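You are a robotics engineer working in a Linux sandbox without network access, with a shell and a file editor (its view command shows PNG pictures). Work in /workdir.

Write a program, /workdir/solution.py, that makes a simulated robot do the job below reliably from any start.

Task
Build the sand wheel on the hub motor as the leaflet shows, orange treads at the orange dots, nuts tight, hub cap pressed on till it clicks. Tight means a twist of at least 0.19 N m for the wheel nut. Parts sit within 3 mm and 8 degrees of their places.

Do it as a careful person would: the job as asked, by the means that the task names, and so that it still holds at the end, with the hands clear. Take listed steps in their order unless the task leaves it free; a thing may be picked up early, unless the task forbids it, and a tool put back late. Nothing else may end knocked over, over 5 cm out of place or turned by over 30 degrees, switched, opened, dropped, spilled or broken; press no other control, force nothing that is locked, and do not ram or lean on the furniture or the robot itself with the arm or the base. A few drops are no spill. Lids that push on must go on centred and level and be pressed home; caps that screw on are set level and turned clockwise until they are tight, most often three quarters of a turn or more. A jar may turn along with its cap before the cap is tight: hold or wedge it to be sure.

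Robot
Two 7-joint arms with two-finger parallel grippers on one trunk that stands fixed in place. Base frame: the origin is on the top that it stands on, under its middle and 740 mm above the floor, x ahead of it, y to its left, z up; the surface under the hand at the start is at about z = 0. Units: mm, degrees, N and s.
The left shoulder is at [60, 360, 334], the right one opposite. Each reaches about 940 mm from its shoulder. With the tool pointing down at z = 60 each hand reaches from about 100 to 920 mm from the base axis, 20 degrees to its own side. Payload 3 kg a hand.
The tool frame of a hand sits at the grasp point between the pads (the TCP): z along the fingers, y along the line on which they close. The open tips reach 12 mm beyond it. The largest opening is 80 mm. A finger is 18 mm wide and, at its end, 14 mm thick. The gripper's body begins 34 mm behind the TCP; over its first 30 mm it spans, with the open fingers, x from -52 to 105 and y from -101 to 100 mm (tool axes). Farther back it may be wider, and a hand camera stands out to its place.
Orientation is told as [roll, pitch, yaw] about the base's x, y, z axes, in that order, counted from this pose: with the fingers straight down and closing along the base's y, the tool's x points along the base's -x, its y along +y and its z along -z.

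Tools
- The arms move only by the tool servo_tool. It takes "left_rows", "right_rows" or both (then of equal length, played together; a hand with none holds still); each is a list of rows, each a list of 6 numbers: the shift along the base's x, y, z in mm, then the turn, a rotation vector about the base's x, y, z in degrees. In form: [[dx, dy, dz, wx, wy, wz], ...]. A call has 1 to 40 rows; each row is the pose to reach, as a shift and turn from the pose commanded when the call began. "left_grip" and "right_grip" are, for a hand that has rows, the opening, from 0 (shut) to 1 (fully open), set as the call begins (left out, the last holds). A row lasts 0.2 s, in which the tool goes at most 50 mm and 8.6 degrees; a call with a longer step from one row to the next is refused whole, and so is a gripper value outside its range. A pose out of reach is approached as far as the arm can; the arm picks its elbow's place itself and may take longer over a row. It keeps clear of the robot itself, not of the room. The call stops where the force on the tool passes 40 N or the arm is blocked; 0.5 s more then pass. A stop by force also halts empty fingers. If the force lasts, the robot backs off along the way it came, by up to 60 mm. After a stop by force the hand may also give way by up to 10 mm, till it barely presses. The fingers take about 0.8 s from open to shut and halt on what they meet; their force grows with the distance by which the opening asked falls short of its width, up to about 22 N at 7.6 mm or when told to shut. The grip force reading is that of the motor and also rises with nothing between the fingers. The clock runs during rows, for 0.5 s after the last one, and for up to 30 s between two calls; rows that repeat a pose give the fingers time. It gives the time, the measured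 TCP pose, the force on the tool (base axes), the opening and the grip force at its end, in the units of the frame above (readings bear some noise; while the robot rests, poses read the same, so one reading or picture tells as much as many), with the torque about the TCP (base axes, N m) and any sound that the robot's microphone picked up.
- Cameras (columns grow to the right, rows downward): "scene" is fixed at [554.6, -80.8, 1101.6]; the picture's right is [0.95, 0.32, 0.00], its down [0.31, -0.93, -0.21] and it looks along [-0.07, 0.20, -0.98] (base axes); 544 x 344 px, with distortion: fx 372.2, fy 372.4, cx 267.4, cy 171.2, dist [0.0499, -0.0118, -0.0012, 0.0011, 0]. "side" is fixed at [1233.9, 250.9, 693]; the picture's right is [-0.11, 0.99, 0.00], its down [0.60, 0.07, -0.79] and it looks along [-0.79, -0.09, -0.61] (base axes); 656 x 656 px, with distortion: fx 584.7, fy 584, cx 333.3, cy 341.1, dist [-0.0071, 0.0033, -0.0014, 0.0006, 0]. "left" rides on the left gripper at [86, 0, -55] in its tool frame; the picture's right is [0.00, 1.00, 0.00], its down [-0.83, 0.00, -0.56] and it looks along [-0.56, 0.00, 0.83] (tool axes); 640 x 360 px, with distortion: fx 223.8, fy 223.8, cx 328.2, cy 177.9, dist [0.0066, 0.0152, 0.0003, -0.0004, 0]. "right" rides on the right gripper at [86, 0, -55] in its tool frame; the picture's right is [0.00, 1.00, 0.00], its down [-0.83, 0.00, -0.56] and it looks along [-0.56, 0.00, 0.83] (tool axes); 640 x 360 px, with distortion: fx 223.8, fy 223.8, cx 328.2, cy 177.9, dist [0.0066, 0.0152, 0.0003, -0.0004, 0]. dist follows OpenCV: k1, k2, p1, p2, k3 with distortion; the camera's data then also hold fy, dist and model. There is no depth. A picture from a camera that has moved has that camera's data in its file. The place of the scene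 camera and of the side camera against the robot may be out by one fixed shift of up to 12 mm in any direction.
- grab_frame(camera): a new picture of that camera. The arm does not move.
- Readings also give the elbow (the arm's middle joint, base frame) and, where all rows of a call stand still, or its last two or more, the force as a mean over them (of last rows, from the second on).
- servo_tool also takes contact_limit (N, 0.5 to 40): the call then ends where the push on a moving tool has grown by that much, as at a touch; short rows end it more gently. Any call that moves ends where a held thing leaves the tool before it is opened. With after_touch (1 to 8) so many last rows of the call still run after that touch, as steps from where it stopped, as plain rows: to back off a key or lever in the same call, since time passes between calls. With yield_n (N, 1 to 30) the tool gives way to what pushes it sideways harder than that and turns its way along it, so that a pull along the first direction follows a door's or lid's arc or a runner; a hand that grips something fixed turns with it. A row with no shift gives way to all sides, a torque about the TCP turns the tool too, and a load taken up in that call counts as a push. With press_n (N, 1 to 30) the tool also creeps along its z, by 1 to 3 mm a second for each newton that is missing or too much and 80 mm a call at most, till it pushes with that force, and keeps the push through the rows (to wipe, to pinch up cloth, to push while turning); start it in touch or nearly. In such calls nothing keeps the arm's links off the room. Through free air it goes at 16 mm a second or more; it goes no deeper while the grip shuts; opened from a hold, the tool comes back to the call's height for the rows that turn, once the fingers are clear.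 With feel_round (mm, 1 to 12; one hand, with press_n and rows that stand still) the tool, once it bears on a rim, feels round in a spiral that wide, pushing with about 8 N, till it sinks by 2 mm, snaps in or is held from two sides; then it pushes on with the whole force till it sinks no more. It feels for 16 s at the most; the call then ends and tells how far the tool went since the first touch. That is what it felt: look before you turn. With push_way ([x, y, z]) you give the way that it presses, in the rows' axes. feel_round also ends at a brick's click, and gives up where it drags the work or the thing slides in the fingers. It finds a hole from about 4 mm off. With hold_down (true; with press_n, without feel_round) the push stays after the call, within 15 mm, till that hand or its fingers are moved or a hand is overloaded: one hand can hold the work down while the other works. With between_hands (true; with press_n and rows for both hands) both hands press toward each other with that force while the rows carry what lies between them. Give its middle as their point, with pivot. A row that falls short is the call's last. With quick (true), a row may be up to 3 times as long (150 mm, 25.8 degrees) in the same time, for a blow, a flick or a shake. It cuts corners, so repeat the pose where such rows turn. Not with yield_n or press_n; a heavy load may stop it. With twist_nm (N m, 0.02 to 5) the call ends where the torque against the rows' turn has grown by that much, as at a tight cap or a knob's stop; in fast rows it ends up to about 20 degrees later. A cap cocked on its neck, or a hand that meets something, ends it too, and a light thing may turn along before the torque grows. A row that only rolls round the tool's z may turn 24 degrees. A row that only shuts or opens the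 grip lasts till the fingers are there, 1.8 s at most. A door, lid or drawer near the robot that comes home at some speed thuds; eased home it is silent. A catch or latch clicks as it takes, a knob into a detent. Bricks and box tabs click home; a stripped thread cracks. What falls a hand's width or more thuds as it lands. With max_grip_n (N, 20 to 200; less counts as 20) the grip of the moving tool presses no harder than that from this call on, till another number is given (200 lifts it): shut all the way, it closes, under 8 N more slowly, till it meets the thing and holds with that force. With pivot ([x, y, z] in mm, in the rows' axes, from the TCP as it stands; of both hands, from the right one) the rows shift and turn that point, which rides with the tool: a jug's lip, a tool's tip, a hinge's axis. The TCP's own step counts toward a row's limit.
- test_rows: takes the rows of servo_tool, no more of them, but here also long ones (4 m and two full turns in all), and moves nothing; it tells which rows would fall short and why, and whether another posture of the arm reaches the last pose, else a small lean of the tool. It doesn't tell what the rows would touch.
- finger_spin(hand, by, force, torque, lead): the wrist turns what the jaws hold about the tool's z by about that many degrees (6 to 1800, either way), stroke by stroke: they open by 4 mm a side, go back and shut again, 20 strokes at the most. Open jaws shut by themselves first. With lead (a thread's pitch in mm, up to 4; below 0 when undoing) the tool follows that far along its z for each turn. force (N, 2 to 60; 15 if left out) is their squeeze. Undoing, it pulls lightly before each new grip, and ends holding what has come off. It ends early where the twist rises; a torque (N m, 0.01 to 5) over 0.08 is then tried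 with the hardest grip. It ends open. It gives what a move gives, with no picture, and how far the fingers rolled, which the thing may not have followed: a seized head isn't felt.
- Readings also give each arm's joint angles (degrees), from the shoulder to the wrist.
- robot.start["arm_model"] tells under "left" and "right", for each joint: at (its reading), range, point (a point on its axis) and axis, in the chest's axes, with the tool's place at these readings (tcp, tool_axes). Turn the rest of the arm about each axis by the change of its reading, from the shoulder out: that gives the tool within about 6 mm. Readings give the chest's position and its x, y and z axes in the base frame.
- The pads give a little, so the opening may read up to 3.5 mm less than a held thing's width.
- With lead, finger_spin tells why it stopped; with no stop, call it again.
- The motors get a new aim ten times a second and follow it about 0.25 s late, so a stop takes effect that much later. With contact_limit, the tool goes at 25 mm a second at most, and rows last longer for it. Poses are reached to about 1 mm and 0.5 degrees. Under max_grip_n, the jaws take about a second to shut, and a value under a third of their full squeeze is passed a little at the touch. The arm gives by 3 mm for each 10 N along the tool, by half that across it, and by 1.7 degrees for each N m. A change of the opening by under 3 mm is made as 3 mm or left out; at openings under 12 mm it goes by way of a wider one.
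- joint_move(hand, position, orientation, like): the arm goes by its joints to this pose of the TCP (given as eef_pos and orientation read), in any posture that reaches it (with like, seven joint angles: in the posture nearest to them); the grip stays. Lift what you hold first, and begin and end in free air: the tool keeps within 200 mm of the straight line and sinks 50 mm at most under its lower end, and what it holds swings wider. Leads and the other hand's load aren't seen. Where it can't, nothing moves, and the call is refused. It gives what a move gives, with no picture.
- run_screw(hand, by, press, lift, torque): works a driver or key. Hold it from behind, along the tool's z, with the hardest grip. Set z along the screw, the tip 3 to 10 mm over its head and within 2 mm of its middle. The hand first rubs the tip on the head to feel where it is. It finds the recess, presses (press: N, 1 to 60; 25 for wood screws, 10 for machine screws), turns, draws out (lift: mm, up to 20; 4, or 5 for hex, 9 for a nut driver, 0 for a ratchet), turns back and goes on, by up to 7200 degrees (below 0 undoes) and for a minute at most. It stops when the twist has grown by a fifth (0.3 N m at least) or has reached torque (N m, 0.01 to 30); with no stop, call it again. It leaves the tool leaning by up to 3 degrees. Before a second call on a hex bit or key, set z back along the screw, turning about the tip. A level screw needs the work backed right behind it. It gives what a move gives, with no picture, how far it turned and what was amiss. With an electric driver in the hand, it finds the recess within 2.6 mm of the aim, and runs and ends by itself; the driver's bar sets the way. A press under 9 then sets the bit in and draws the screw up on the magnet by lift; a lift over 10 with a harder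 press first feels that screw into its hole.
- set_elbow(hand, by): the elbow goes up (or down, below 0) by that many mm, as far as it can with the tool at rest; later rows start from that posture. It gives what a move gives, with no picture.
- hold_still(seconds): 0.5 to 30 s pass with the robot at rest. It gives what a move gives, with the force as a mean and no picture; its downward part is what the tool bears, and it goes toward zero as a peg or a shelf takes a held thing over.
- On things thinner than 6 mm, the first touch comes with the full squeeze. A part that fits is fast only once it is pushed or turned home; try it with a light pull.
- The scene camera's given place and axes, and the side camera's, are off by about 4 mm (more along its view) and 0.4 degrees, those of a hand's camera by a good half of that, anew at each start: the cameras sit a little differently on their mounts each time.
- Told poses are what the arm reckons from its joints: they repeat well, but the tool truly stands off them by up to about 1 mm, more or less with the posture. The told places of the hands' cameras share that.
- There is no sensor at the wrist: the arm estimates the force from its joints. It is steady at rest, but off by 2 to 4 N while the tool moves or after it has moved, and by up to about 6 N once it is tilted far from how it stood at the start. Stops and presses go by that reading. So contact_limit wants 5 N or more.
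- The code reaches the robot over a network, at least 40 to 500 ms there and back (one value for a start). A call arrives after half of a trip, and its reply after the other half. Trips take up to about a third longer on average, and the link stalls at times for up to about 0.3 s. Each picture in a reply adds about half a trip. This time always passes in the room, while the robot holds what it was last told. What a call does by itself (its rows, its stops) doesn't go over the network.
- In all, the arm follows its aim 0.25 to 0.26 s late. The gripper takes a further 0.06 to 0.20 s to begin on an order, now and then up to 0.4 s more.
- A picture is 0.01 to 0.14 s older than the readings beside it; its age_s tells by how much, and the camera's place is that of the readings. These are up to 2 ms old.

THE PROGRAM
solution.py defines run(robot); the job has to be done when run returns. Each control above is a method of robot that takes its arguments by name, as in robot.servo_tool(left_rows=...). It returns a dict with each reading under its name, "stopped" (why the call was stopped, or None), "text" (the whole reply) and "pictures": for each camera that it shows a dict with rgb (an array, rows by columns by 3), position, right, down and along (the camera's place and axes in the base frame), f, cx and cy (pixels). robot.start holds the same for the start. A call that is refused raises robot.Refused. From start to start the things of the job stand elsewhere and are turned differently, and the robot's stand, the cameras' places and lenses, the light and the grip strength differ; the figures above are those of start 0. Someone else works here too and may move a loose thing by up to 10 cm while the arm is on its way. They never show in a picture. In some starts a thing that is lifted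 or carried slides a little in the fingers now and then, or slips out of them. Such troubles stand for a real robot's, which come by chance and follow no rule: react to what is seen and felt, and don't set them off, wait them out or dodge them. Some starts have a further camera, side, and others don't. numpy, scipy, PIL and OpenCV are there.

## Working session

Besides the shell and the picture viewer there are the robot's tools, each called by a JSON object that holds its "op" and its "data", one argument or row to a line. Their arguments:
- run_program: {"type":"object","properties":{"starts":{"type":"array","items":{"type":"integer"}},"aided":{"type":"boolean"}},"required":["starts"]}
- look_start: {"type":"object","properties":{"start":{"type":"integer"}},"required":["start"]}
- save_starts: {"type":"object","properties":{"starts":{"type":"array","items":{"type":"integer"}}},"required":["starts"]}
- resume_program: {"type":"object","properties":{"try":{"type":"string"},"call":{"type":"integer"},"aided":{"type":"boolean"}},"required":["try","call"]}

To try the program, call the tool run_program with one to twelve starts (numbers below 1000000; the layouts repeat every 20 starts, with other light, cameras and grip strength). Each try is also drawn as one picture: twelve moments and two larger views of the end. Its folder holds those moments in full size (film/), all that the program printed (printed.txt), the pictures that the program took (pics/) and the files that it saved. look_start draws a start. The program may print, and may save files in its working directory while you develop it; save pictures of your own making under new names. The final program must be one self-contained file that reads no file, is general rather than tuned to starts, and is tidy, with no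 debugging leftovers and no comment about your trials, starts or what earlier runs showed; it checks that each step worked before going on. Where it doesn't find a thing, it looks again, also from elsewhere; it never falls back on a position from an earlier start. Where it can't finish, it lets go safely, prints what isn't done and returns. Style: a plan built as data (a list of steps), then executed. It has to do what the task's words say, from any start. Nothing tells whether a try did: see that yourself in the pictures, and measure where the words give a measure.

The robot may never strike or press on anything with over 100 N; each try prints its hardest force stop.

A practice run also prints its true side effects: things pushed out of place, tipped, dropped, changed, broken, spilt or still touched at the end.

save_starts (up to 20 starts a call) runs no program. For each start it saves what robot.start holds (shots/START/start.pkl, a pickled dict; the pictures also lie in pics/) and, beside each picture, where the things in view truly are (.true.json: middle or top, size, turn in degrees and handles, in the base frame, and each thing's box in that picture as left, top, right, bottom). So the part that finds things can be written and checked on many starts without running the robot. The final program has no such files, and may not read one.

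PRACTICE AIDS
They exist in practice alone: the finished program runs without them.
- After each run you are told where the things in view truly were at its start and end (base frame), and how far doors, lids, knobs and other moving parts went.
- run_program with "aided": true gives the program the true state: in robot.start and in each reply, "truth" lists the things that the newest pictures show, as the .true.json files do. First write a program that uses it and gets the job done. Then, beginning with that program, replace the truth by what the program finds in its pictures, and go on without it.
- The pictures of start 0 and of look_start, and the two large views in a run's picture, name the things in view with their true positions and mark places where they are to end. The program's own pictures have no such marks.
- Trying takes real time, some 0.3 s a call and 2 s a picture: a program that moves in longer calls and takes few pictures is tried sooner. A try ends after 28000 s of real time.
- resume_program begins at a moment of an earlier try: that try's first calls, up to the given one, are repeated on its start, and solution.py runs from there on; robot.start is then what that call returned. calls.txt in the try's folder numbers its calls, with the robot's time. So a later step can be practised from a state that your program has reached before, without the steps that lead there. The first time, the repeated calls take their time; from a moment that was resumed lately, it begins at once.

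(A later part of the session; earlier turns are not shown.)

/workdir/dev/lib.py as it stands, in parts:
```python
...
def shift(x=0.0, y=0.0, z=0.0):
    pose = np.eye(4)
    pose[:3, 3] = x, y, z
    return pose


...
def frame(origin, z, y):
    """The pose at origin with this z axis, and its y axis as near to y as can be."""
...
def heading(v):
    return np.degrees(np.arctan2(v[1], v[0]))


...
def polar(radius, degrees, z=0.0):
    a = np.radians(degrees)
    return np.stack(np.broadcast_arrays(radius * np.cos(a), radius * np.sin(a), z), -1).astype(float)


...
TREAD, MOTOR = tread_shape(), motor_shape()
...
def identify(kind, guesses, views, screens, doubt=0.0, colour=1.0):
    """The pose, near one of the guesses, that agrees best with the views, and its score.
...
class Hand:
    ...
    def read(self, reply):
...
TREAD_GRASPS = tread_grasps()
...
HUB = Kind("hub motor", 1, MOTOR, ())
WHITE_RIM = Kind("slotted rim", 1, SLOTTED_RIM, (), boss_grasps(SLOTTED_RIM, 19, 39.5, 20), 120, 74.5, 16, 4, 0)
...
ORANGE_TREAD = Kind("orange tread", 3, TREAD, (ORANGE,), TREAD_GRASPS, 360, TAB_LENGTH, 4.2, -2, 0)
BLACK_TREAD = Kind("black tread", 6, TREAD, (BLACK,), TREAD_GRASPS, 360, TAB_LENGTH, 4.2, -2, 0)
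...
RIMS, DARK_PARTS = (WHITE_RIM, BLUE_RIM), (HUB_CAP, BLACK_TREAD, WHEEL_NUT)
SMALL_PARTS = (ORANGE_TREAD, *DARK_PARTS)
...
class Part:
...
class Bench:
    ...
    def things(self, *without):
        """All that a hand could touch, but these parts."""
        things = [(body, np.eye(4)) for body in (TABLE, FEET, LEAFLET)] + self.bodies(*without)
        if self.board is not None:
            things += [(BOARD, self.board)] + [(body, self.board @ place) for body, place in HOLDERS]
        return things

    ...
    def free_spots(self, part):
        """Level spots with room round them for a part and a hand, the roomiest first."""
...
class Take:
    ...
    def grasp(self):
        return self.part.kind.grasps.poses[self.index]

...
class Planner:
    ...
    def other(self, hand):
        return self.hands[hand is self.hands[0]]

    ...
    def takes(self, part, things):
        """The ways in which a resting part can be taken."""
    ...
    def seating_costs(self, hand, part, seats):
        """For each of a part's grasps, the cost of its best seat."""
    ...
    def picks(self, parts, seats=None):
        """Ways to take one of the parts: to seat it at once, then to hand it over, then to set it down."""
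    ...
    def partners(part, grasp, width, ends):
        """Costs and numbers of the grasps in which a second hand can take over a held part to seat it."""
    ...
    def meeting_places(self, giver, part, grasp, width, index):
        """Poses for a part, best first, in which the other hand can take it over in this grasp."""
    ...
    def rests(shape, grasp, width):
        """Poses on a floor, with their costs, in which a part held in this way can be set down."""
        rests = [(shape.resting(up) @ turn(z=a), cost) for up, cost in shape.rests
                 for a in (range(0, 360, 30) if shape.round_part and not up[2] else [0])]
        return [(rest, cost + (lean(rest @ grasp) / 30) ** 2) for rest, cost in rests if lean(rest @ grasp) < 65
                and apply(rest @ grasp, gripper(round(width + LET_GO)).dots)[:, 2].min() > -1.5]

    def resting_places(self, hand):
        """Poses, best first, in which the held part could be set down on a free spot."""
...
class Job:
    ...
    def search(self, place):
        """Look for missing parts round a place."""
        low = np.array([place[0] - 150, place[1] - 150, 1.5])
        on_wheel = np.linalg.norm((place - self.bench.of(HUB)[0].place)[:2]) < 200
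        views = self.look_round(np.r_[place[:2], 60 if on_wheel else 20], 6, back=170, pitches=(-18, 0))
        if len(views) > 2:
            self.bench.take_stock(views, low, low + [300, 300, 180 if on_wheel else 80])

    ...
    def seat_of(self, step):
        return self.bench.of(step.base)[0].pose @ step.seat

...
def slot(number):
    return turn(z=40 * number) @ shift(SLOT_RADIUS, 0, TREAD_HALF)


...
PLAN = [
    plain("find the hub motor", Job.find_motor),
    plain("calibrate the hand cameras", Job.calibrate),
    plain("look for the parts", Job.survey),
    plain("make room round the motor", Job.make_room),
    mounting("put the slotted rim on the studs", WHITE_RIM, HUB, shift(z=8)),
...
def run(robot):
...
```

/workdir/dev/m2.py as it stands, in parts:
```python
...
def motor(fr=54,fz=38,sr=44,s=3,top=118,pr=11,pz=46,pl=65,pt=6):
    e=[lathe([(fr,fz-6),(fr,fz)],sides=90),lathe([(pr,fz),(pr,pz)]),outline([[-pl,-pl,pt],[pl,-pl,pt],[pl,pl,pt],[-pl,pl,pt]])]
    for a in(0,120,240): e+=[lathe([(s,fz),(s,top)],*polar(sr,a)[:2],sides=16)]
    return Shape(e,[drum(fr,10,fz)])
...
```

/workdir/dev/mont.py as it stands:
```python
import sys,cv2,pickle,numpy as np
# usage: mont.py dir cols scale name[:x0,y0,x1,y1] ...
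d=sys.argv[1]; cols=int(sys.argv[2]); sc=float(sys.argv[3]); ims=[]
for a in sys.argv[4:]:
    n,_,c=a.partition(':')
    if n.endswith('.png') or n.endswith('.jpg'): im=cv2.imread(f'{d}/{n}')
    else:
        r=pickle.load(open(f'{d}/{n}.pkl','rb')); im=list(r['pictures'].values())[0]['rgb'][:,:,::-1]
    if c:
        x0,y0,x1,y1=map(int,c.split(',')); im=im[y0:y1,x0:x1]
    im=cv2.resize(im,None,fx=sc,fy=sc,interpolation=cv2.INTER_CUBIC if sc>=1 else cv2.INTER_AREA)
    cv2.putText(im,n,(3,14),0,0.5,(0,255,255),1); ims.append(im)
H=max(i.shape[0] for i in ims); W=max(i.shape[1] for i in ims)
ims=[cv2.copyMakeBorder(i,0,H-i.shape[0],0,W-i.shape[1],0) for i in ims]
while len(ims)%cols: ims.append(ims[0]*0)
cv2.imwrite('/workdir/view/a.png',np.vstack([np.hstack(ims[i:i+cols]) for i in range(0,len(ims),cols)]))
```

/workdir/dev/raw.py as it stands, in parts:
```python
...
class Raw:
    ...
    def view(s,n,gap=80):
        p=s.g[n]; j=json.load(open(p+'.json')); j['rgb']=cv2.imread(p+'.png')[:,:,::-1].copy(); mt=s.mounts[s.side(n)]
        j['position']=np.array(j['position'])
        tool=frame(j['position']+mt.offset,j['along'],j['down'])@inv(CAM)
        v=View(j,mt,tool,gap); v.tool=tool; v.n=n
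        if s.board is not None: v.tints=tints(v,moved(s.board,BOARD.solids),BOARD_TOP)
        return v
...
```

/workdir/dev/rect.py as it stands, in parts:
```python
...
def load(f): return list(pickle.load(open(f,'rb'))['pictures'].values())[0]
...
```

```bash
cd /workdir; cat dev/meas.py | head -20; cat dev/build.sh dev/mk.sh; cat dev/log.py; ls shots; python3 dev/mont.py runs/052_start154/pics 3 0.66 455_left.png 461_left.png 464_left.png 471_left.png 474_left.png 480_left.png 483_left.png 489_left.png 492_left.png
```

```text
exec(open('/workdir/dev/lib.py').read())
import pickle
from scipy.optimize import least_squares
np.set_printoptions(precision=2,suppress=True,linewidth=170)
def loadv(f,mount):
    r=pickle.load(open(f,'rb')); v=View(list(r['pictures'].values())[0],mount,r.get('tool'),r.get('gap'))
    v.truth=r.get('truth'); return v
def overlay(v,items,sc=3,half=(90,75),centre=None,col=(0,255,255)):
    c=v.project(items[0][1][:3,3] if centre is None else np.array(centre,float))
    M=np.array([[sc,0,-(c[0]-half[0])*sc],[0,sc,-(c[1]-half[1])*sc]])
    im=cv2.warpAffine((255*(v.rgb[:,:,::-1]/255.)**0.7).astype(np.uint8),M,(int(2*half[0]*sc),int(2*half[1]*sc)),flags=cv2.INTER_CUBIC)
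    for sh,T in items:
        P=apply(T,sh.points[sh.seen(apply(inv(T),v.eye))])
        for u in v.project(P)@M[:,:2].T+M[:,2]: cv2.circle(im,tuple(np.round(u).astype(int)),1 if sc>=3 else 0,col,-1)
    return im
def grid(ims,cols,f='view/a.png'):
    ims=list(ims)
    while len(ims)%cols: ims.append(ims[0]*0)
    cv2.imwrite(f,np.vstack([np.hstack(ims[i:i+cols]) for i in range(0,len(ims),cols)]))
def measure(build,par,obs,free,reaches=(5,4,3,2,1.5,1,1,1),vs=(0.5,0.08),ms=(2.5,.3)):
#!/bin/bash
# build.sh [extra.py ...] : solution.py = src (+ dev appendices)
cd /workdir; cat src/[a-z]_*.py > dev/lib.py
cat dev/lib.py "$@" > solution.py
#!/bin/bash
# mk.sh "stop='..',troubles=3" : dev build
cd /workdir; echo "CFG.update($1)" > /tmp/cfg.py; echo "import os; os.environ['OPENBLAS_NUM_THREADS']=os.environ['OMP_NUM_THREADS']='1'" > /tmp/head.py
cat src/[a-z]_*.py > dev/lib.py; cat /tmp/head.py dev/lib.py dev/log.py /tmp/cfg.py > solution.py; python3 -m py_compile solution.py


# ======== dev appendix
import pickle, time, os, sys, builtins, traceback
try:
    import threadpoolctl; threadpoolctl.threadpool_limits(1)
except Exception: pass
cv2.setNumThreads(1)
np.set_printoptions(precision=1,suppress=True,linewidth=200)
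CFG=dict(stop=None,troubles=99,resume=None,skip=())
KINDS={k.name:k for k in (HUB,)+RIMS+SMALL_PARTS}
class Link:
    def __init__(s,robot): s.r=robot; s.start=robot.start; s.n=0; s.t=0; s.Refused=robot.Refused; s.truth={}; s.last=None
    def __getattr__(s,k):
        def f(**a):
            try: r=getattr(s.r,k)(**a)
            except s.r.Refused as e: log('   REFUSED',k,str(e)[:200]); raise
            finally: s.n+=1
            s.t=r.get('t',s.t)
            if k=='grab_frame': s.last=r.get('truth'); s.pics=r['pictures']
            if k=='test_rows':
                if 'every row' not in r['text']: log('   test',list(a)[0][:5],r['text'][:190].replace('\n',' '))
            elif r.get('stopped') and 'as much as was asked' not in r['stopped']: log('   STOP',k,r['stopped'][:200])
            if r.get('heard'): log('   HEARD',r['heard'])
            if k=='set_elbow': log('   elbow',a['hand'][0],round(a['by']),r[a['hand']+'_elbow'][2],np.round(r[a['hand']+'_joint angles']).astype(int))
            if k=='hold_still': log('   M',r['left_moment'],r['right_moment'])
            if k in('finger_spin','joint_move'): log('  ',k,r.get('fingers rolled'),r.get('stopped'))
            return r
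        return f
LINK=None; META={}; FITS=[]
def log(*a):
    with open('log.txt','a') as f: builtins.print(f'{LINK.n:4d} {LINK.t:5.0f}',*a,file=f)
class Halt(Exception): pass
def terr(kind,pose):
    if not LINK.last: return ''
    c=apply(pose,[3.6,0,-3.85] if kind.shape is TREAD else [0,0,{'slotted rim':6,'outer rim':1.5,'hub motor':14}.get(kind.name,0)])
    T=[t for t in LINK.last if t['name']==kind.name]
    if not T: return 'truth none'
    t=min(T,key=lambda t:np.linalg.norm(c-t['centre'])); return f"terr {c-t['centre']} tilt {angle(pose[:3,2],UP):.0f}/{t['tilt']}"
def wrap_(cls,name,f):
    old=getattr(cls,name); setattr(cls,name,lambda s,*a,**k:f(old,s,*a,**k))
def _look(old,s):
    v=old(s); v.n=LINK.n; p=LINK.pics[s.side]
    META[v.n]=dict(pic={k:p[k] for k in p if k!='rgb'},side=s.side,tool=s.pose,gap=s.gap,error=s.mount.error,offset=s.mount.offset,truth=LINK.last); return v
wrap_(Hand,'look',_look)
def _sight(old,s,hand,part,guesses,view=None):
    pose,score=old(s,hand,part,guesses,view); FITS.append((LINK.n,part.kind.name,part.pose,pose,score))
    log(f"   see {hand.side[0]}{'H' if hand.load else ' '} {part.kind.name} {score:.2f} n{len(guesses)} d{between(part.pose,pose)} {terr(part.kind,pose)}"); return pose,score
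wrap_(Job,'sight',_sight)
def _grip(old,s,t):
    log(f'   grip {t.hand.side[0]} {t.part.kind.name} at {t.part.place.round()} w{t.width:.0f} lean {lean(t.tool):.0f} gap+{t.gap-t.width:.0f} cost {t.cost:.1f} spot {t.grasp[:3,3]} along {t.grasp[:3,2]}')
    old(s,t); log(f"   got {t.hand.gap} off {between(t.tool,t.hand.pose)[:3]} F{t.hand.reply[t.hand.side+'_ft_force']} j{np.round(t.hand.reply[t.hand.side+'_joint angles']).astype(int)}")
wrap_(Job,'grip',_grip)
def _aim(old,s,hand,step,seat):
    r=old(s,hand,step,seat); s._seat=r; log('   anchor',between(seat,r)); return r
wrap_(Job,'aim_at_seat',_aim)
def _rel(old,s,hand):
    if getattr(s,'_seat',None) is not None and hand.load: log('   let go at',between(s._seat,hand.load.pose),'F',hand.reply[hand.side+'_ft_force'])
    s._seat=None; old(s,hand)
wrap_(Job,'release',_rel)
for _n in('hand_over','set_down','search','survey'):
    wrap_(Job,_n,lambda old,s,*a,_n=_n,**k:(log('  ',_n.upper()),old(s,*a,**k))[1])
def _stock(old,s,views,low,high):
    t=time.process_time(); old(s,views,low,high); last=LINK.last
    LINK.last=[x for v in views for x in (META[v.n]['truth'] or [])]
    log(f'   stock {len(views)} views {[v.n for v in views]} {time.process_time()-t:.0f}s missing',{k.name:n for k,n in s.missing().items()})
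    FITS.extend((-views[-1].n,p.kind.name,p.pose,p.pose,0) for p in s.parts)
    for p in s.loose():
        if (low<p.place).all() and (p.place<high).all(): log('     ',p.kind.name,p.place.round(),terr(p.kind,p.pose))
    LINK.last=last
wrap_(Bench,'take_stock',_stock)
def _tight(old,s,step):
    TW=[]; og=Hand.set_gap
    def sg(h,gap):
        b=h.twist; og(h,gap)
        if gap==38: TW.append(round(b-h.twist,2))
    Hand.set_gap=sg
    try: old(s,step)
    finally: log('   twists',TW); Hand.set_gap=og
wrap_(Job,'tighten',_tight)
for _st in PLAN:
    if _st.words.startswith('tighten'): _st.action=lambda job,_,n=NUTS[int(_st.words[-1])-1]:job.tighten(n)
_run=run
def run(robot):
    global LINK,print,Job
    LINK=Link(robot); job=[]; troubles=[]; J=Job; t0=time.time()
    ck=pickle.load(open(CFG['resume'],'rb')) if CFG['resume'] else None
    if ck: LINK.start={**ck['start'],**robot.start}; LINK.n=ck['n']
    init=J.__init__
    def init2(s,r):
        init(s,r); job.append(s)
        if ck:
            s.bench.board=ck['board']; s.bench.parts=[Part(KINDS[k],p,PLAN[i] if isinstance(i,int) else i) for k,p,i in ck['parts']]
            s.done={PLAN[i] for i in ck['done']}; s.lost=ck['lost']
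            for h,m,(ld,g) in zip(s.hands,ck['mounts'],ck['loads']):
                h.mount.__dict__.update(m)
                if ld is not None: h.load,h.grasp=s.bench.parts[ld],g
                h.read(LINK.start); h.aim=h.pose
        s.done|={st for st in PLAN if any(w in st.words for w in CFG['skip'])}
    J.__init__=init2
    def pr(*a):
        text=' '.join(map(str,a)); s=job[0]; log(text,f'[cpu {time.process_time():.0f} real {time.time()-t0:.0f}]')
        if 'trouble' in text:
            troubles.append(text)
            if len(troubles)>=CFG['troubles']: raise Halt
        if any(text==st.words for st in PLAN):
            if text.startswith('look for'): log('   mounts',*[between(np.eye(4),h.mount.error).round(2).tolist() for h in s.hands],s.hands[0].mount.offset,terr(HUB,s.bench.of(HUB)[0].pose),heading(s.bench.board[:3,0]).round(2))
            CK[LINK.n]=pickle.dumps(dict(n=LINK.n,start={k:v for k,v in LINK.start.items() if k not in('pictures','truth')},board=s.bench.board,parts=[(p.kind.name,p.pose,PLAN.index(p.step) if p.step in PLAN else p.step) for p in s.bench.parts],done=[PLAN.index(x) for x in s.done],lost=s.lost,mounts=[h.mount.__dict__ for h in s.hands],loads=[(s.bench.parts.index(h.load) if h.load else None,h.grasp) for h in s.hands]))
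            if CFG['stop'] and CFG['stop'] in text: raise Halt
    CK={}; print=pr
    try: _run(LINK)
    except Halt: pass
    except Exception: log(traceback.format_exc()); builtins.print('CRASH',traceback.format_exc()[-300:])
    pickle.dump(dict(meta=META,fits=FITS,ck=CK),open('dbg.pkl','wb'))
    import resource
    builtins.print(f'done {len(job[0].done)}/{len(PLAN)} troubles {len(troubles)} cpu {time.process_time():.0f} real {time.time()-t0:.0f} MB {resource.getrusage(0).ru_maxrss//1000}')
0
1
10
11
12
13
134
14
15
16
17
18
19
2
3
4
5
6
7
8
9
```

View /workdir/view/a.png

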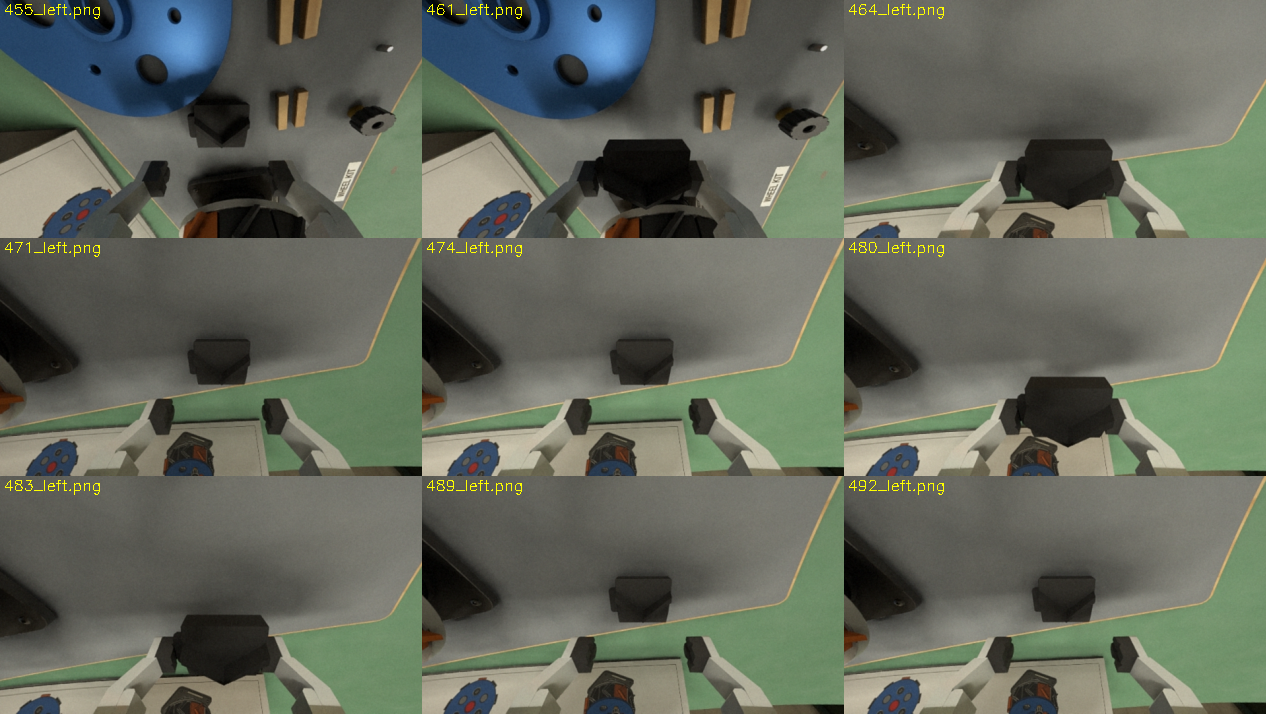

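{"op": "save_starts", "data": {
  "starts": [154,158]
}}

```text
shots/154: start.pkl, pics/000_scene.true.json, pics/000_right.true.json, pics/000_left.true.json, pics/000_side.true.json
shots/158: start.pkl, pics/000_scene.true.json, pics/000_right.true.json, pics/000_left.true.json, pics/000_side.true.json
```

```bash
cd /workdir; cat src/a_geom.py; sed -n 1,135p src/c_view.py | head -0; grep -n "rests" src/b_shapes.py; grep -n "def identify" -A32 src/d_find.py
```

```text
"""Builds the sand wheel on the hub motor.

The hand cameras find each part by fitting its edges. A planner picks grasps and ways that touch
nothing else; a part that lies the wrong way up is passed from one hand to the other. PLAN, near
the end, lists the steps.
"""

import functools
import itertools
from dataclasses import dataclass

import cv2
import numpy as np
from scipy import ndimage
from scipy.linalg import block_diag
from scipy.spatial import ConvexHull, cKDTree
from scipy.spatial.transform import Rotation

# ---------------------------------------------------------------- poses
# A pose is a 4 x 4 matrix. Lengths are in mm, angles in degrees.

UP = np.array([0.0, 0.0, 1.0])
FINGERS_DOWN = np.diag([-1.0, 1.0, -1.0, 1.0])


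def unit(v):
    v = np.asarray(v, float)
    return v / (np.linalg.norm(v, axis=-1, keepdims=True) + 1e-12)


def shift(x=0.0, y=0.0, z=0.0):
    pose = np.eye(4)
    pose[:3, 3] = x, y, z
    return pose


def turn(x=0.0, y=0.0, z=0.0):
    """The pose that turns by this rotation vector."""
    pose = np.eye(4)
    pose[:3, :3] = Rotation.from_rotvec([x, y, z], degrees=True).as_matrix()
    return pose


def frame(origin, z, y):
    """The pose at origin with this z axis, and its y axis as near to y as can be."""
    z = unit(z)
    x = unit(np.cross(y, z))
    pose = shift(*origin)
    pose[:3, :3] = np.column_stack([x, np.cross(z, x), z])
    return pose


def inv(pose):
    out = np.eye(4)
    out[:3, :3] = pose[:3, :3].T
    out[:3, 3] = -pose[:3, :3].T @ pose[:3, 3]
    return out


def apply(pose, points):
    return np.asarray(points, float) @ pose[:3, :3].T + pose[:3, 3]


def between(a, b):
    """Shift and rotation vector from pose a to pose b, in the base's axes."""
    spin = Rotation.from_matrix(b[:3, :3] @ a[:3, :3].T).as_rotvec(degrees=True)
    return np.r_[b[:3, 3] - a[:3, 3], spin]


def stepped(pose, step):
    """The pose after a shift and turn in the base's axes; undoes between()."""
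    out = turn(*step[3:]) @ pose
    out[:3, 3] = pose[:3, 3] + step[:3]
    return out


def apart(a, b):
    """Distance and angle between two poses."""
    step = between(a, b)
    return np.linalg.norm(step[:3]), np.linalg.norm(step[3:])


def angle(a, b):
    return np.degrees(np.arccos(np.clip(unit(a) @ unit(b), -1, 1)))


def lean(poses):
    """How far the fingers point from straight down."""
    return np.degrees(np.arccos(np.clip(-poses[..., 2, 2], -1, 1)))


def over(place, yaw, pitch=0.0, back=0.0):
    """The tool pointing at a place from so far back; its camera looks toward yaw."""
    return shift(*place) @ turn(z=yaw) @ turn(y=pitch) @ FINGERS_DOWN @ shift(z=-back)


def heading(v):
    return np.degrees(np.arctan2(v[1], v[0]))


def wrap(degrees, period=360.0):
    return (degrees + period / 2) % period - period / 2


def polar(radius, degrees, z=0.0):
    a = np.radians(degrees)
    return np.stack(np.broadcast_arrays(radius * np.cos(a), radius * np.sin(a), z), -1).astype(float)
135:    rests are its own directions that may point up as it lies about, each with a cost for setting it
138:    def __init__(self, edges, blocks, rests=((UP, 0),), twins=(), round_part=False, skin=None):
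142:        self.rests, self.twins, self.round_part = rests, twins, round_part
200:    rests = [(UP, 0), (polar(1, 0), 2), (-UP, 5), (polar(1, 180), 4), (polar(1, 71), 9), (polar(1, -71), 9)]
204:                 rests, twins[1:])
232:    rests = [(UP, 0), (-UP, 4), (polar(1, 0), 12)]
233:    return Shape([lathe(profile, sides=30)], [drum(*block) for block in blocks], rests, twins, True)
214:def identify(kind, guesses, views, screens, doubt=0.0, colour=1.0):
215-    """The pose, near one of the guesses, that agrees best with the views, and its score.
216-
217-    While the score is under doubt, the turned poses that look much the same are tried too.
218-    colour is how much the tints count beside the edges; glare spoils them in a near view."""
219-    shape, views = kind.shape, nearest_views(views, guesses[0][:3, 3], 6)
220-
221-    def best_of(poses):
222-        for number, reaches, most in ((3, (4, 2, 1.2), 8), (6, (3, 2, 1.5, 1), 2), (6, (2, 1.5, 1, 1), 1)):
223-            fitted = [fit(shape, pose, views[:number], reaches, (4, 6), screens) for pose in poses]
224-            scores = [score * (1 - colour + colour * tint_share(kind, pose, views[:number], screens))
225-                      for pose, score in fitted]
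226-            poses = [fitted[i][0] for i in np.argsort(scores)[::-1][:most]]
227-        return poses[0], max(scores)
228-
229-    if not views:
230-        return guesses[0], 0.0
231-    pose, score = best_of(guesses)
232-    while shape.twins and 0.1 < score < doubt:
233-        twin, rival = best_of([pose @ twin for twin in shape.twins])
234-        if rival - clutter(shape, twin, views) < score - clutter(shape, pose, views) + 0.01:
235-            break
236-        pose, score = twin, rival
237-    if shape is TREAD and score > 0.1:      # upside down, it scores well too: only its tab and chevron differ
238-        flipped = fit(shape, pose @ turn(x=180), views, (1.5, 1, 1), (2, 2), screens)[0]
239-        if support(shape, flipped, views, screens) > support(shape, pose, views, screens) + 5 * np.sqrt(len(views)):
240-            return best_of([flipped])
241-    return pose, score
242-
243-
244-def find_parts(wanted, views, low, high, taken, screens, floor):
245-    """Up to the wanted number of each kind within a box of space, as (kind, pose)."""
246-    if not wanted:
```

```bash
cd /workdir; cat > dev/s154.py <<'E'
exec(open('/workdir/dev/raw.py').read())
import time
R=Raw('052_start154'); rim=R.motor@shift(z=8)
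st=pickle.load(open('/workdir/shots/154/start.pkl','rb'))
class Rb: start=st
j=Job(Rb); b=j.bench; b.board=R.board
for h in j.hands: h.pose=h.aim=h.home
idx={s.words:s for s in PLAN}
b.parts=[Part(HUB,R.motor,'fixed'),Part(WHITE_RIM,rim,idx['put the slotted rim on the studs'])]
for n in range(7):
    k='black' if n%3 else 'orange'; b.parts.append(Part(BLACK_TREAD if n%3 else ORANGE_TREAD,rim@slot(n),idx[f"put {'a' if n%3 else 'an'} {k} tread in slot {n+1}"]))
K={k.name:k for k in RIMS+SMALL_PARTS}
lay=pickle.load(open('/workdir/dev/lay14.pkl','rb'))
b.parts+=[Part(K[k],p) for k,p in lay if k in('outer rim','wheel nut','hub cap')]
if os.path.exists('/tmp/t154.pkl'): p,p0=pickle.load(open('/tmp/t154.pkl','rb'))
else:
    v=R.view(474)
    g=[frame([657,-78,22],polar(1,a),polar(1,a+s*90)) for a in range(0,360,20) for s in(1,-1)]
    p,sc=identify(BLACK_TREAD,g,[v],np.zeros((0,14,4)),1,0); print(p,sc)
    p0=min((p for k,p in lay if k=='black tread'),key=lambda p:np.linalg.norm(p[:3,3]-[635,125,25])); print(p0)
    pickle.dump((p,p0),open('/tmp/t154.pkl','wb'))
A,B=Part(BLACK_TREAD,p),Part(BLACK_TREAD,p0); b.parts+=[A,B]
step=idx['put a black tread in slot 8']; seats=np.array([j.seat_of(step)])
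P=j.planner
E
cat > /tmp/x.py <<'E'
exec(open('/workdir/dev/s154.py').read())
print(A.pose,B.pose)
ends={h:P.seating_costs(h,A,seats) for h in j.hands}
for h in j.hands: print(h.side,'ends',np.isfinite(ends[h]).sum(),[(i,round(ends[h][i],1),TREAD_GRASPS.widths[i],TREAD_GRASPS.poses[i][:3,2].round(2).tolist()) for i in np.argsort(ends[h])[:4]])
for part in(A,B):
    t=time.time(); takes=P.takes(part,b.things(part)); print(part.place,len(takes),time.time()-t)
    for tk in sorted(takes,key=lambda t:t.cost)[:14]:
        pr=P.partners(part,tk.grasp,tk.width,ends[P.other(tk.hand)])
        print(' ',tk.hand.side,round(tk.cost,1),tk.width,tk.grasp[:3,3],tk.grasp[:3,2],'partners',len(pr),[len(P.meeting_places(tk.hand,part,tk.grasp,tk.width,i)) for _,i in pr[:2]],'rests',[(np.round(r[2,:3],1).tolist(),round(c,1)) for r,c in P.rests(TREAD,tk.grasp,tk.width)])
for i,tk in zip(range(8),P.picks([A,B],seats)): print(tk.hand.side,tk.part.place,round(tk.cost,1),tk.width,tk.grasp[:3,3],tk.grasp[:3,2])
E
time python3 /tmp/x.py
```

```text
[[  0.   -0.2   1.  660.5]
 [ -0.   -1.   -0.2 -79.9]
 [  1.   -0.   -0.   21.3]
 [  0.    0.    0.    1. ]] 0.5127391701261734
[[ -0.    0.9  -0.5 634. ]
 [ -0.   -0.5  -0.9 121.6]
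 [ -1.   -0.    0.   28.5]
 [  0.    0.    0.    1. ]]
[[  0.   -0.2   1.  660.5]
 [ -0.   -1.   -0.2 -79.9]
 [  1.   -0.   -0.   21.3]
 [  0.    0.    0.    1. ]] [[ -0.    0.9  -0.5 634. ]
 [ -0.   -0.5  -0.9 121.6]
 [ -1.   -0.    0.   28.5]
 [  0.    0.    0.    1. ]]
left ends 13 [(np.int64(123), np.float64(0.4), np.float64(25.8), [0.0, 0.0, -1.0]), (np.int64(124), np.float64(0.4), np.float64(25.8), [0.0, 0.0, -1.0]), (np.int64(131), np.float64(1.6), np.float64(25.8), [0.0, -0.26, -0.97]), (np.int64(132), np.float64(1.6), np.float64(25.8), [0.0, -0.26, -0.97])]
right ends 12 [(np.int64(439), np.float64(0.4), np.float64(25.8), [0.0, 0.0, -1.0]), (np.int64(440), np.float64(0.4), np.float64(25.8), [0.0, 0.0, -1.0]), (np.int64(441), np.float64(1.3), np.float64(25.8), [0.0, -0.26, -0.97]), (np.int64(442), np.float64(1.4), np.float64(25.8), [0.0, -0.26, -0.97])]
[660.5 -79.9  21.3] 9 0.3092336654663086
  left 6.1 57.300000000000004 [ 7.  -0.  -3.9] [-1.  0.  0.] partners 0 [] rests [([1.0, 0.0, 0.0], np.float64(2.0))]
  right 7.9 57.300000000000004 [ 6.8 -1.8 -3.9] [-1.   0.3  0. ] partners 0 [] rests [([1.0, 0.0, 0.0], np.float64(2.3))]
  left 7.9 57.300000000000004 [ 6.8 -1.8 -3.9] [-1.   0.3  0. ] partners 0 [] rests [([1.0, 0.0, 0.0], np.float64(2.3)), ([0.3, -0.9, 0.0], np.float64(12.5))]
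  left 8.2 57.300000000000004 [ 6.8  1.8 -3.9] [-1.  -0.3  0. ] partners 0 [] rests [([1.0, 0.0, 0.0], np.float64(2.3))]
  left 8.7 57.300000000000004 [ 6.8 -1.8 -3.9] [-1.   0.3  0. ] partners 0 [] rests [([1.0, 0.0, 0.0], np.float64(2.3))]
  left 8.8 57.300000000000004 [ 3.  -0.  -3.9] [-1.  0.  0.] partners 0 [] rests [([1.0, 0.0, 0.0], np.float64(2.0))]
  right 9.7 57.300000000000004 [ 6.8  1.8 -3.9] [-1.  -0.3  0. ] partners 0 [] rests [([1.0, 0.0, 0.0], np.float64(2.3))]
  left 11.5 57.300000000000004 [ 6.1 -3.5 -3.9] [-0.9  0.5  0. ] partners 0 [] rests [([1.0, 0.0, 0.0], np.float64(3.0))]
  right 11.5 57.300000000000004 [ 6.1 -3.5 -3.9] [-0.9  0.5  0. ] partners 0 [] rests [([1.0, 0.0, 0.0], np.float64(3.0))]
[634.  121.6  28.5] 14 0.36251020431518555
  left 8.5 57.300000000000004 [-7.   0.  -3.9] [1. 0. 0.] partners 0 [] rests [([-1.0, 0.0, 0.0], np.float64(4.0))]
  right 8.8 57.300000000000004 [-7.   0.  -3.9] [1. 0. 0.] partners 0 [] rests [([-1.0, 0.0, 0.0], np.float64(4.0))]
  right 8.8 57.300000000000004 [-7.   0.  -3.9] [1. 0. 0.] partners 0 [] rests [([-1.0, 0.0, 0.0], np.float64(4.0))]
  left 8.9 57.300000000000004 [-6.8 -1.8 -3.9] [1.  0.3 0. ] partners 0 [] rests [([-1.0, 0.0, 0.0], np.float64(4.3))]
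  right 9.0 57.300000000000004 [-6.8 -1.8 -3.9] [1.  0.3 0. ] partners 0 [] rests [([-1.0, 0.0, 0.0], np.float64(4.3))]
  right 9.1 57.300000000000004 [-6.8 -1.8 -3.9] [1.  0.3 0. ] partners 0 [] rests [([-1.0, 0.0, 0.0], np.float64(4.3))]
  left 9.7 57.300000000000004 [-7.   0.  -3.9] [1. 0. 0.] partners 0 [] rests [([-1.0, 0.0, 0.0], np.float64(4.0))]
  left 10.8 57.300000000000004 [-6.8  1.8 -3.9] [ 1.  -0.3  0. ] partners 0 [] rests [([-1.0, 0.0, 0.0], np.float64(4.3))]
  left 10.9 52.2 [-1.5  0.  17.5] [ 0.9 -0.  -0.5] partners 0 [] rests [([-1.0, 0.0, 0.0], np.float64(5.0))]
  right 11.3 57.300000000000004 [-6.8  1.8 -3.9] [ 1.  -0.3  0. ] partners 0 [] rests [([-1.0, 0.0, 0.0], np.float64(4.3))]
  right 11.3 57.300000000000004 [-6.8  1.8 -3.9] [ 1.  -0.3  0. ] partners 0 [] rests [([-1.0, 0.0, 0.0], np.float64(4.3))]
  left 11.6 57.300000000000004 [-6.8 -1.8 -3.9] [1.  0.3 0. ] partners 0 [] rests [([-1.0, 0.0, 0.0], np.float64(4.3))]
  left 11.8 57.300000000000004 [-6.8  1.8 -3.9] [ 1.  -0.3  0. ] partners 0 [] rests [([-1.0, 0.0, 0.0], np.float64(4.3))]
  right 14.0 52.2 [-1.5  0.  17.5] [ 0.9 -0.  -0.5] partners 0 [] rests [([-1.0, 0.0, 0.0], np.float64(5.0))]
left [660.5 -79.9  21.3] 7.3 57.300000000000004 [ 7.  -0.  -3.9] [-1.  0.  0.]
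right [660.5 -79.9  21.3] 8.8 57.300000000000004 [ 6.8 -1.8 -3.9] [-1.   0.3  0. ]
left [660.5 -79.9  21.3] 9.1 57.300000000000004 [ 6.8 -1.8 -3.9] [-1.   0.3  0. ]
left [660.5 -79.9  21.3] 9.4 57.300000000000004 [ 6.8  1.8 -3.9] [-1.  -0.3  0. ]
left [660.5 -79.9  21.3] 10.0 57.300000000000004 [ 3.  -0.  -3.9] [-1.  0.  0.]
left [660.5 -79.9  21.3] 9.8 57.300000000000004 [ 6.8 -1.8 -3.9] [-1.   0.3  0. ]
right [660.5 -79.9  21.3] 10.6 57.300000000000004 [ 6.8  1.8 -3.9] [-1.  -0.3  0. ]
left [634.  121.6  28.5] 9.3 57.300000000000004 [-7.   0.  -3.9] [1. 0. 0.]
real	0m6.734s
user	0m6.616s
sys	0m0.120s
```

```bash
cd /workdir; cat > /tmp/x.py <<'E'
exec(open('/workdir/dev/s154.py').read())
ends={h:P.seating_costs(h,A,seats) for h in j.hands}
def useful(part,things):
    takes=P.takes(part,things); d=sum(np.isfinite(ends[t.hand][t.index]) and t.cost+ends[t.hand][t.index]<22 for t in takes)
    n=sum(bool(P.partners(part,t.grasp,t.width,ends[P.other(t.hand)])) for t in takes)
    return len(takes),d,n,sorted({round(t.width) for t in takes})
for part in (A,B):
    tk=min(P.takes(part,b.things(part)),key=lambda t:t.cost); h=tk.hand; h.load,h.grasp,h.gap=part,tk.grasp,tk.width
    print('spots',b.free_spots(part)[:30:3].round().tolist())
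    t=time.time(); pl=P.resting_places(h); print(time.time()-t)
    for place in pl:
        t=time.time(); print(place[:3,3],place[2,:3],round(heading(place[:3,2])),useful(Part(part.kind,place),b.things(part)),round(time.time()-t,1))
    h.load=None
E
time python3 /tmp/x.py
```

```text
spots [[720.0, -80.0, 11.0], [690.0, -80.0, 11.0], [690.0, 265.0, 0.0], [660.0, -80.0, 11.0], [480.0, 265.0, 0.0], [690.0, -50.0, 11.0], [720.0, 245.0, 0.0], [630.0, 265.0, 0.0], [660.0, -50.0, 11.0], [600.0, 265.0, 0.0]]
0.07913827896118164
[690.2 265.2  10.5] [1. 0. 0.] -13 (64, np.int64(0), 8, [52, 57]) 0.8
[690.2 265.2  10.5] [1. 0. 0.] 32 (65, np.int64(0), 10, [52, 57]) 0.8
[690.2 265.2  10.5] [1. 0. 0.] -58 (57, np.int64(0), 12, [52, 57]) 0.8
[690.2 265.2  10.5] [1. 0. 0.] 77 (65, np.int64(0), 3, [52, 57]) 0.7
[690.2 265.2  10.5] [1. 0. 0.] 122 (57, np.int64(0), 2, [52, 57]) 0.7
[690.  -79.8  21.5] [1. 0. 0.] -13 (9, np.int64(0), 0, [57]) 0.3
[690.  -79.8  21.5] [1. 0. 0.] -58 (78, np.int64(0), 14, [52, 57]) 1.2
[690.  -79.8  21.5] [1. 0. 0.] 32 (69, np.int64(0), 4, [52, 57]) 1.0
[720.  -79.8  21.5] [1. 0. 0.] -13 (46, np.int64(0), 6, [52, 57]) 0.8
[720.  -79.8  21.5] [1. 0. 0.] -58 (76, np.int64(0), 21, [52, 57]) 1.1
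[690.  -79.8  21.5] [1. 0. 0.] 122 (74, np.int64(0), 2, [52, 57]) 1.0
[720.  -79.8  21.5] [1. 0. 0.] 32 (65, np.int64(0), 6, [52, 57]) 1.0
spots [[630.0, 265.0, 0.0], [690.0, 265.0, 0.0], [540.0, 265.0, 0.0], [450.0, 245.0, 0.0], [600.0, 245.0, 0.0], [570.0, 245.0, 0.0], [540.0, 245.0, 0.0], [510.0, 265.0, 0.0], [390.0, 265.0, 0.0], [750.0, -80.0, 11.0]]
0.07542920112609863
[630.2 265.2  17.3] [-1.  0.  0.] 148 (65, np.int64(0), 8, [52, 57]) 0.9
[630.2 265.2  17.3] [-1.  0.  0.] -167 (78, np.int64(0), 8, [52, 57]) 0.8
[630.2 265.2  17.3] [-1.  0.  0.] -122 (74, np.int64(0), 8, [52, 57]) 0.8
[630.2 265.2  17.3] [-1.  0.  0.] -77 (72, np.int64(0), 8, [52, 57]) 0.9
[630.2 265.2  17.3] [-1.  0.  0.] 103 (72, np.int64(0), 7, [52, 57]) 0.8
[630.2 265.2  17.3] [-1.  0.  0.] -32 (67, np.int64(0), 8, [52, 57]) 0.9
[690.2 265.2  17.3] [-1.  0.  0.] -77 (61, np.int64(0), 8, [52, 57]) 0.8
[690.2 265.2  17.3] [-1.  0.  0.] -122 (66, np.int64(0), 8, [52, 57]) 0.8
[690.2 265.2  17.3] [-1.  0.  0.] -167 (64, np.int64(0), 5, [52, 57]) 0.8
[690.2 265.2  17.3] [-1.  0.  0.] 148 (60, np.int64(0), 5, [52, 57]) 0.8
[690.2 265.2  17.3] [-1.  0.  0.] -32 (60, np.int64(0), 8, [52, 57]) 0.8
[690.2 265.2  17.3] [-1.  0.  0.] 103 (61, np.int64(0), 3, [52, 57]) 0.7
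real	0m22.998s
user	0m22.943s
sys	0m0.095s
```

```bash
cd /workdir
cat > /tmp/y.py <<'E'
import glob,re
for f in sorted(glob.glob('/workdir/runs/0[23]*/log.txt')):
    L=open(f).read().split('\n'); run=f.split('/')[-2]
    if int(run[:3])<28: continue
    cur=None
    for l in L:
        if 'set nut' in l: cur=[]
        elif cur is not None and ('screw nut' in l or 'trouble' in l):
            g=[x for x in cur if 'grip ' in x]; s=[x for x in cur if 'see' in x and 'H wheel nut' in x]; lg=[x for x in cur if 'let go at' in x]; st=[re.search(r'stopped (\d+)',x).group(1) for x in cur if 'mm over' in x]
            if g and lg and s:
                al=re.search(r'along \[(.*?)\]',g[-1]).group(1).split()
                te=[re.search(r'terr \[(.*?)\]',x) for x in s]; te=[t.group(1).split()[2] for t in te if t]
                print(run[:12],len(g),'alongz',al[2],'x',al[0],'h',re.search(r'at \[(.*?)\]',lg[-1]).group(1).split()[:3],'terrz',te[-4:],st)
            cur=None
        elif cur is not None: cur.append(l)
E
python3 /tmp/y.py; grep -h "nut stopped" runs/0{36,47,48,52}*/printed.txt | sort | uniq -c
```

```text
028_start63 1 alongz -1. x 0. h ['-0.5', '0.1', '7.8'] terrz ['0.', '-0.2', '0.4', '0.4'] []
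028_start63 1 alongz -1. x 0. h ['-0.', '-0.3', '7.1'] terrz ['0.5', '0.1', '0.6'] []
028_start63 1 alongz -1. x 0. h ['0.2', '0.3', '7.5'] terrz ['0.1', '0.8', '0.9'] []
028_start64 1 alongz -1. x 0. h ['-1.3', '-0.7', '7.1'] terrz ['-0.1', '0.5', '-0.'] []
028_start64 2 alongz -1. x 0. h ['0.9', '0.4', '8.5'] terrz ['0.7', '0.3', '0.', '0.8'] []
028_start66 1 alongz -1. x 0. h ['-0.9', '0.3', '7.3'] terrz ['-0.5', '-0.7', '-0.2'] []
028_start66 1 alongz -1. x 0. h ['0.3', '0.3', '7.1'] terrz ['3.', '3.', '-0.8', '-1.'] []
028_start66 1 alongz -1. x 0. h ['-0.3', '0.4', '7.5'] terrz ['-0.3', '-0.6', '-0.5'] []
028_start67 1 alongz -1. x 0. h ['-0.7', '-0.1', '7.8'] terrz ['0.1', '0.6', '0.4'] []
028_start67 1 alongz -1. x 0. h ['-1.', '0.6', '6.8'] terrz ['0.2', '0.3', '-0.5'] []
028_start67 1 alongz -1. x 0. h ['-0.1', '-0.1', '7.3'] terrz ['-0.', '-0.4', '-0.2', '0.4'] ['10']
028_start71 1 alongz -1. x 0. h ['0.2', '0.', '7.4'] terrz ['3.5', '0.6', '-0.'] []
028_start71 1 alongz -1. x 0. h ['0.2', '0.4', '8.1'] terrz ['0.6', '0.7', '0.6'] []
028_start73 1 alongz -1. x 0. h ['0.4', '-0.9', '7.'] terrz ['-0.4', '-0.4', '0.1'] []
028_start73 2 alongz -1. x 0.1 h ['0.2', '-0.7', '6.9'] terrz ['-0.2', '-0.8', '-1.8', '-0.8'] []
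028_start73 2 alongz -1. x 0.3 h ['0.7', '0.1', '8.6'] terrz ['1.', '0.1', '0.5', '0.1'] []
028_start74 1 alongz -1. x 0. h ['-0.', '0.2', '6.8'] terrz ['-0.5', '-0.3', '0.1'] []
028_start74 1 alongz -1. x 0. h ['-0.4', '0.9', '7.4'] terrz ['-0.3', '0.1', '-0.9'] []
028_start74 1 alongz -1. x 0. h ['-0.7', '-0.', '7.4'] terrz ['-0.5', '-0.1', '0.'] []
028_start75 1 alongz -1. x 0. h ['0.3', '-0.', '6.6'] terrz ['-0.5', '-0.5', '0.3'] []
028_start75 1 alongz -1. x 0. h ['1.1', '-0.2', '7.5'] terrz ['0.1', '0.', '0.7'] []
028_start75 1 alongz -1. x 0. h ['-0.6', '0.4', '9.'] terrz ['0.4', '1.9', '1.2', '1.8'] ['12']
028_start76 1 alongz -1. x 0. h ['-0.2', '-0.8', '7.4'] terrz ['0.2', '0.4', '-0.'] []
028_start76 1 alongz -1. x 0. h ['0.1', '-0.6', '7.1'] terrz ['0.8', '-0.1', '-0.2'] []
028_start76 1 alongz -1. x 0. h ['1.', '0.', '7.5'] terrz ['0.6', '-0.4', '0.1'] []
028_start77 1 alongz -1. x 0. h ['-0.4', '-0.5', '7.2'] terrz ['3.4', '-0.1', '0.7'] []
028_start77 1 alongz -1. x 0. h ['0.4', '0.1', '7.5'] terrz ['0.2', '0.3', '0.1'] []
028_start77 1 alongz -1. x -0.2 h ['0.3', '-1.3', '8.5'] terrz ['1.5', '0.8', '1.8', '1.5'] ['11']
028_start78 1 alongz -1. x 0. h ['-0.3', '0.3', '7.1'] terrz ['0.2', '-0.9', '-0.3'] []
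028_start78 1 alongz -1. x 0. h ['0.2', '0.3', '7.1'] terrz ['-0.8', '0.3', '-0.3'] []
028_start78 1 alongz -1. x -0.2 h ['0.3', '-1.6', '8.5'] terrz ['0.7', '1.', '1.5', '1.5'] ['12']
028_start79 1 alongz -1. x 0. h ['-0.5', '-0.3', '7.6'] terrz ['3.5', '3.5', '3.5', '0.1'] ['15', '11', '15']
028_start79 1 alongz -1. x 0. h ['0.2', '0.2', '7.'] terrz ['0.1', '-0.9', '-0.5'] []
031_start83 1 alongz -1. x 0. h ['0.5', '-0.7', '7.1'] terrz ['1.', '1.', '0.9'] []
031_start83 1 alongz -1. x 0. h ['-0.1', '-0.7', '7.9'] terrz ['1.6', '0.8', '1.'] []
031_start83 1 alongz -1. x -0. h ['-1.6', '-1.7', '7.6'] terrz ['2.7', '1.6', '2.6', '1.7'] ['9']
031_start84 1 alongz -1. x 0. h ['0.1', '0.6', '7.4'] terrz ['0.4', '0.1', '0.8'] []
031_start84 1 alongz -1. x 0. h ['0.3', '-0.', '7.7'] terrz ['0.4', '0.9', '0.6'] []
031_start84 2 alongz -1. x 0. h ['0.2', '0.4', '7.6'] terrz ['-2.', '0.1', '-0.6', '0.1'] []
031_start85 1 alongz -1. x 0. h ['0.3', '-0.3', '7.6'] terrz ['-0.', '-0.1', '0.7'] []
031_start85 1 alongz -1. x 0. h ['-0.', '-0.', '7.4'] terrz ['-0.2', '0.3', '-0.1'] []
031_start85 1 alongz -1. x 0. h ['-0.7', '-1.4', '8.3'] terrz ['-0.6', '0.', '0.6', '1.5'] ['10']
031_start87 1 alongz -1. x 0. h ['-0.1', '-0.1', '7.4'] terrz ['0.4', '0.4', '0.2'] []
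031_start87 1 alongz -1. x 0. h ['-0.1', '-0.3', '7.5'] terrz ['0.3', '0.1', '0.6', '-0.3'] ['10']
031_start87 1 alongz -1. x 0. h ['-0.2', '-0.7', '7.2'] terrz ['0.5', '-0.3', '0.5'] []
031_start88 1 alongz -1. x 0. h ['0.2', '0.3', '7.4'] terrz ['-0.4', '0.2', '-0.2'] []
031_start88 1 alongz -1. x 0. h ['-0.1', '-0.3', '7.6'] terrz ['0.5', '0.1', '-0.2'] []
031_start88 1 alongz -1. x 0. h ['0.5', '0.1', '7.4'] terrz ['0.2', '-0.1', '-0.1'] []
031_start89 1 alongz -1. x 0. h ['-0.9', '0.3', '7.6'] terrz ['-0.1', '-0.', '0.2'] []
031_start89 1 alongz -1. x 0. h ['-0.3', '-0.1', '7.3'] terrz ['0.1', '-0.', '0.3'] []
031_start89 1 alongz -1. x 0. h ['0.5', '0.5', '6.9'] terrz ['0.9', '0.5', '-0.2'] []
031_start91 1 alongz -1. x 0. h ['-1.1', '0.3', '7.1'] terrz ['3.7', '0.2', '0.1'] []
031_start91 1 alongz -1. x 0. h ['-0.1', '0.2', '7.1'] terrz ['0.5', '-0.5', '-0.7'] []
031_start91 2 alongz -1. x 0. h ['0.2', '0.3', '7.7'] terrz ['-1.9', '-1.6', '0.3', '0.4'] []
031_start94 1 alongz -1. x 0. h ['-0.1', '0.5', '7.7'] terrz ['0.7', '0.2', '-0.1'] []
031_start94 1 alongz -1. x 0. h ['-0.5', '-0.', '7.3'] terrz ['0.3', '0.1', '0.1'] []
031_start94 1 alongz -1. x 0. h ['-0.7', '-0.6', '7.5'] terrz ['0.5', '0.8', '0.3'] []
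031_start96 1 alongz -1. x 0. h ['-0.1', '0.4', '7.2'] terrz ['0.5', '-0.6', '-0.1'] []
031_start96 1 alongz -1. x 0. h ['0.4', '1.', '7.6'] terrz ['0.8', '0.4', '0.1'] []
031_start96 1 alongz -1. x 0. h ['0.5', '0.7', '7.9'] terrz ['-0.1', '-0.', '-0.3'] []
031_start97 1 alongz -1. x 0. h ['0.2', '-0.2', '7.3'] terrz ['-0.1', '0.5', '-0.1'] []
031_start97 1 alongz -1. x 0. h ['-0.3', '-0.2', '8.7'] terrz ['0.9', '3.5', '0.3', '-0.9'] []
031_start97 1 alongz -1. x -0.3 h ['1.2', '-0.3', '8.9'] terrz ['0.9', '1.3', '1.2', '1.2'] ['9']
031_start98 1 alongz -1. x 0. h ['-0.4', '0.6', '7.4'] terrz ['-0.6', '0.1', '-0.4'] []
031_start98 1 alongz -1. x 0. h ['-2.7', '-1.4', '8.7'] terrz ['0.3', '2.9', '2.4', '1.8'] ['13']
031_start98 1 alongz -1. x 0.1 h ['-0.5', '-0.6', '8.9'] terrz ['1.2', '1.4', '2.7', '0.8'] ['10']
031_start98 1 alongz -1. x 0. h ['-1.1', '-0.2', '7.6'] terrz ['0.2', '0.3', '-0.'] []
031_start98 1 alongz -1. x 0. h ['3.1', '3.6', '7.7'] terrz ['0.4', '0.4', '-0.1', '0.6'] ['12']
031_start98 1 alongz -1. x 0. h ['-2.', '-4.7', '1.'] terrz ['-0.8', '-0.2', '-0.5', '-0.7'] ['12']
031_start98 1 alongz -1. x 0. h ['3.4', '4.8', '6.6'] terrz ['0.3', '-1.', '-0.7', '-0.6'] ['11']
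031_start98 1 alongz -1. x 0. h ['4.', '4.3', '7.'] terrz ['-0.2', '-0.3', '-0.6', '0.'] ['12']
031_start99 1 alongz -1. x 0. h ['1.1', '-0.7', '8.5'] terrz ['0.8', '1.6', '2.'] []
031_start99 1 alongz -1. x 0. h ['-0.4', '0.2', '8.1'] terrz ['1.', '0.4', '-0.'] []
     11 the wheel nut stopped 10 mm over its seat
      2 the wheel nut stopped 11 mm over its seat
      8 the wheel nut stopped 9 mm over its seat
```

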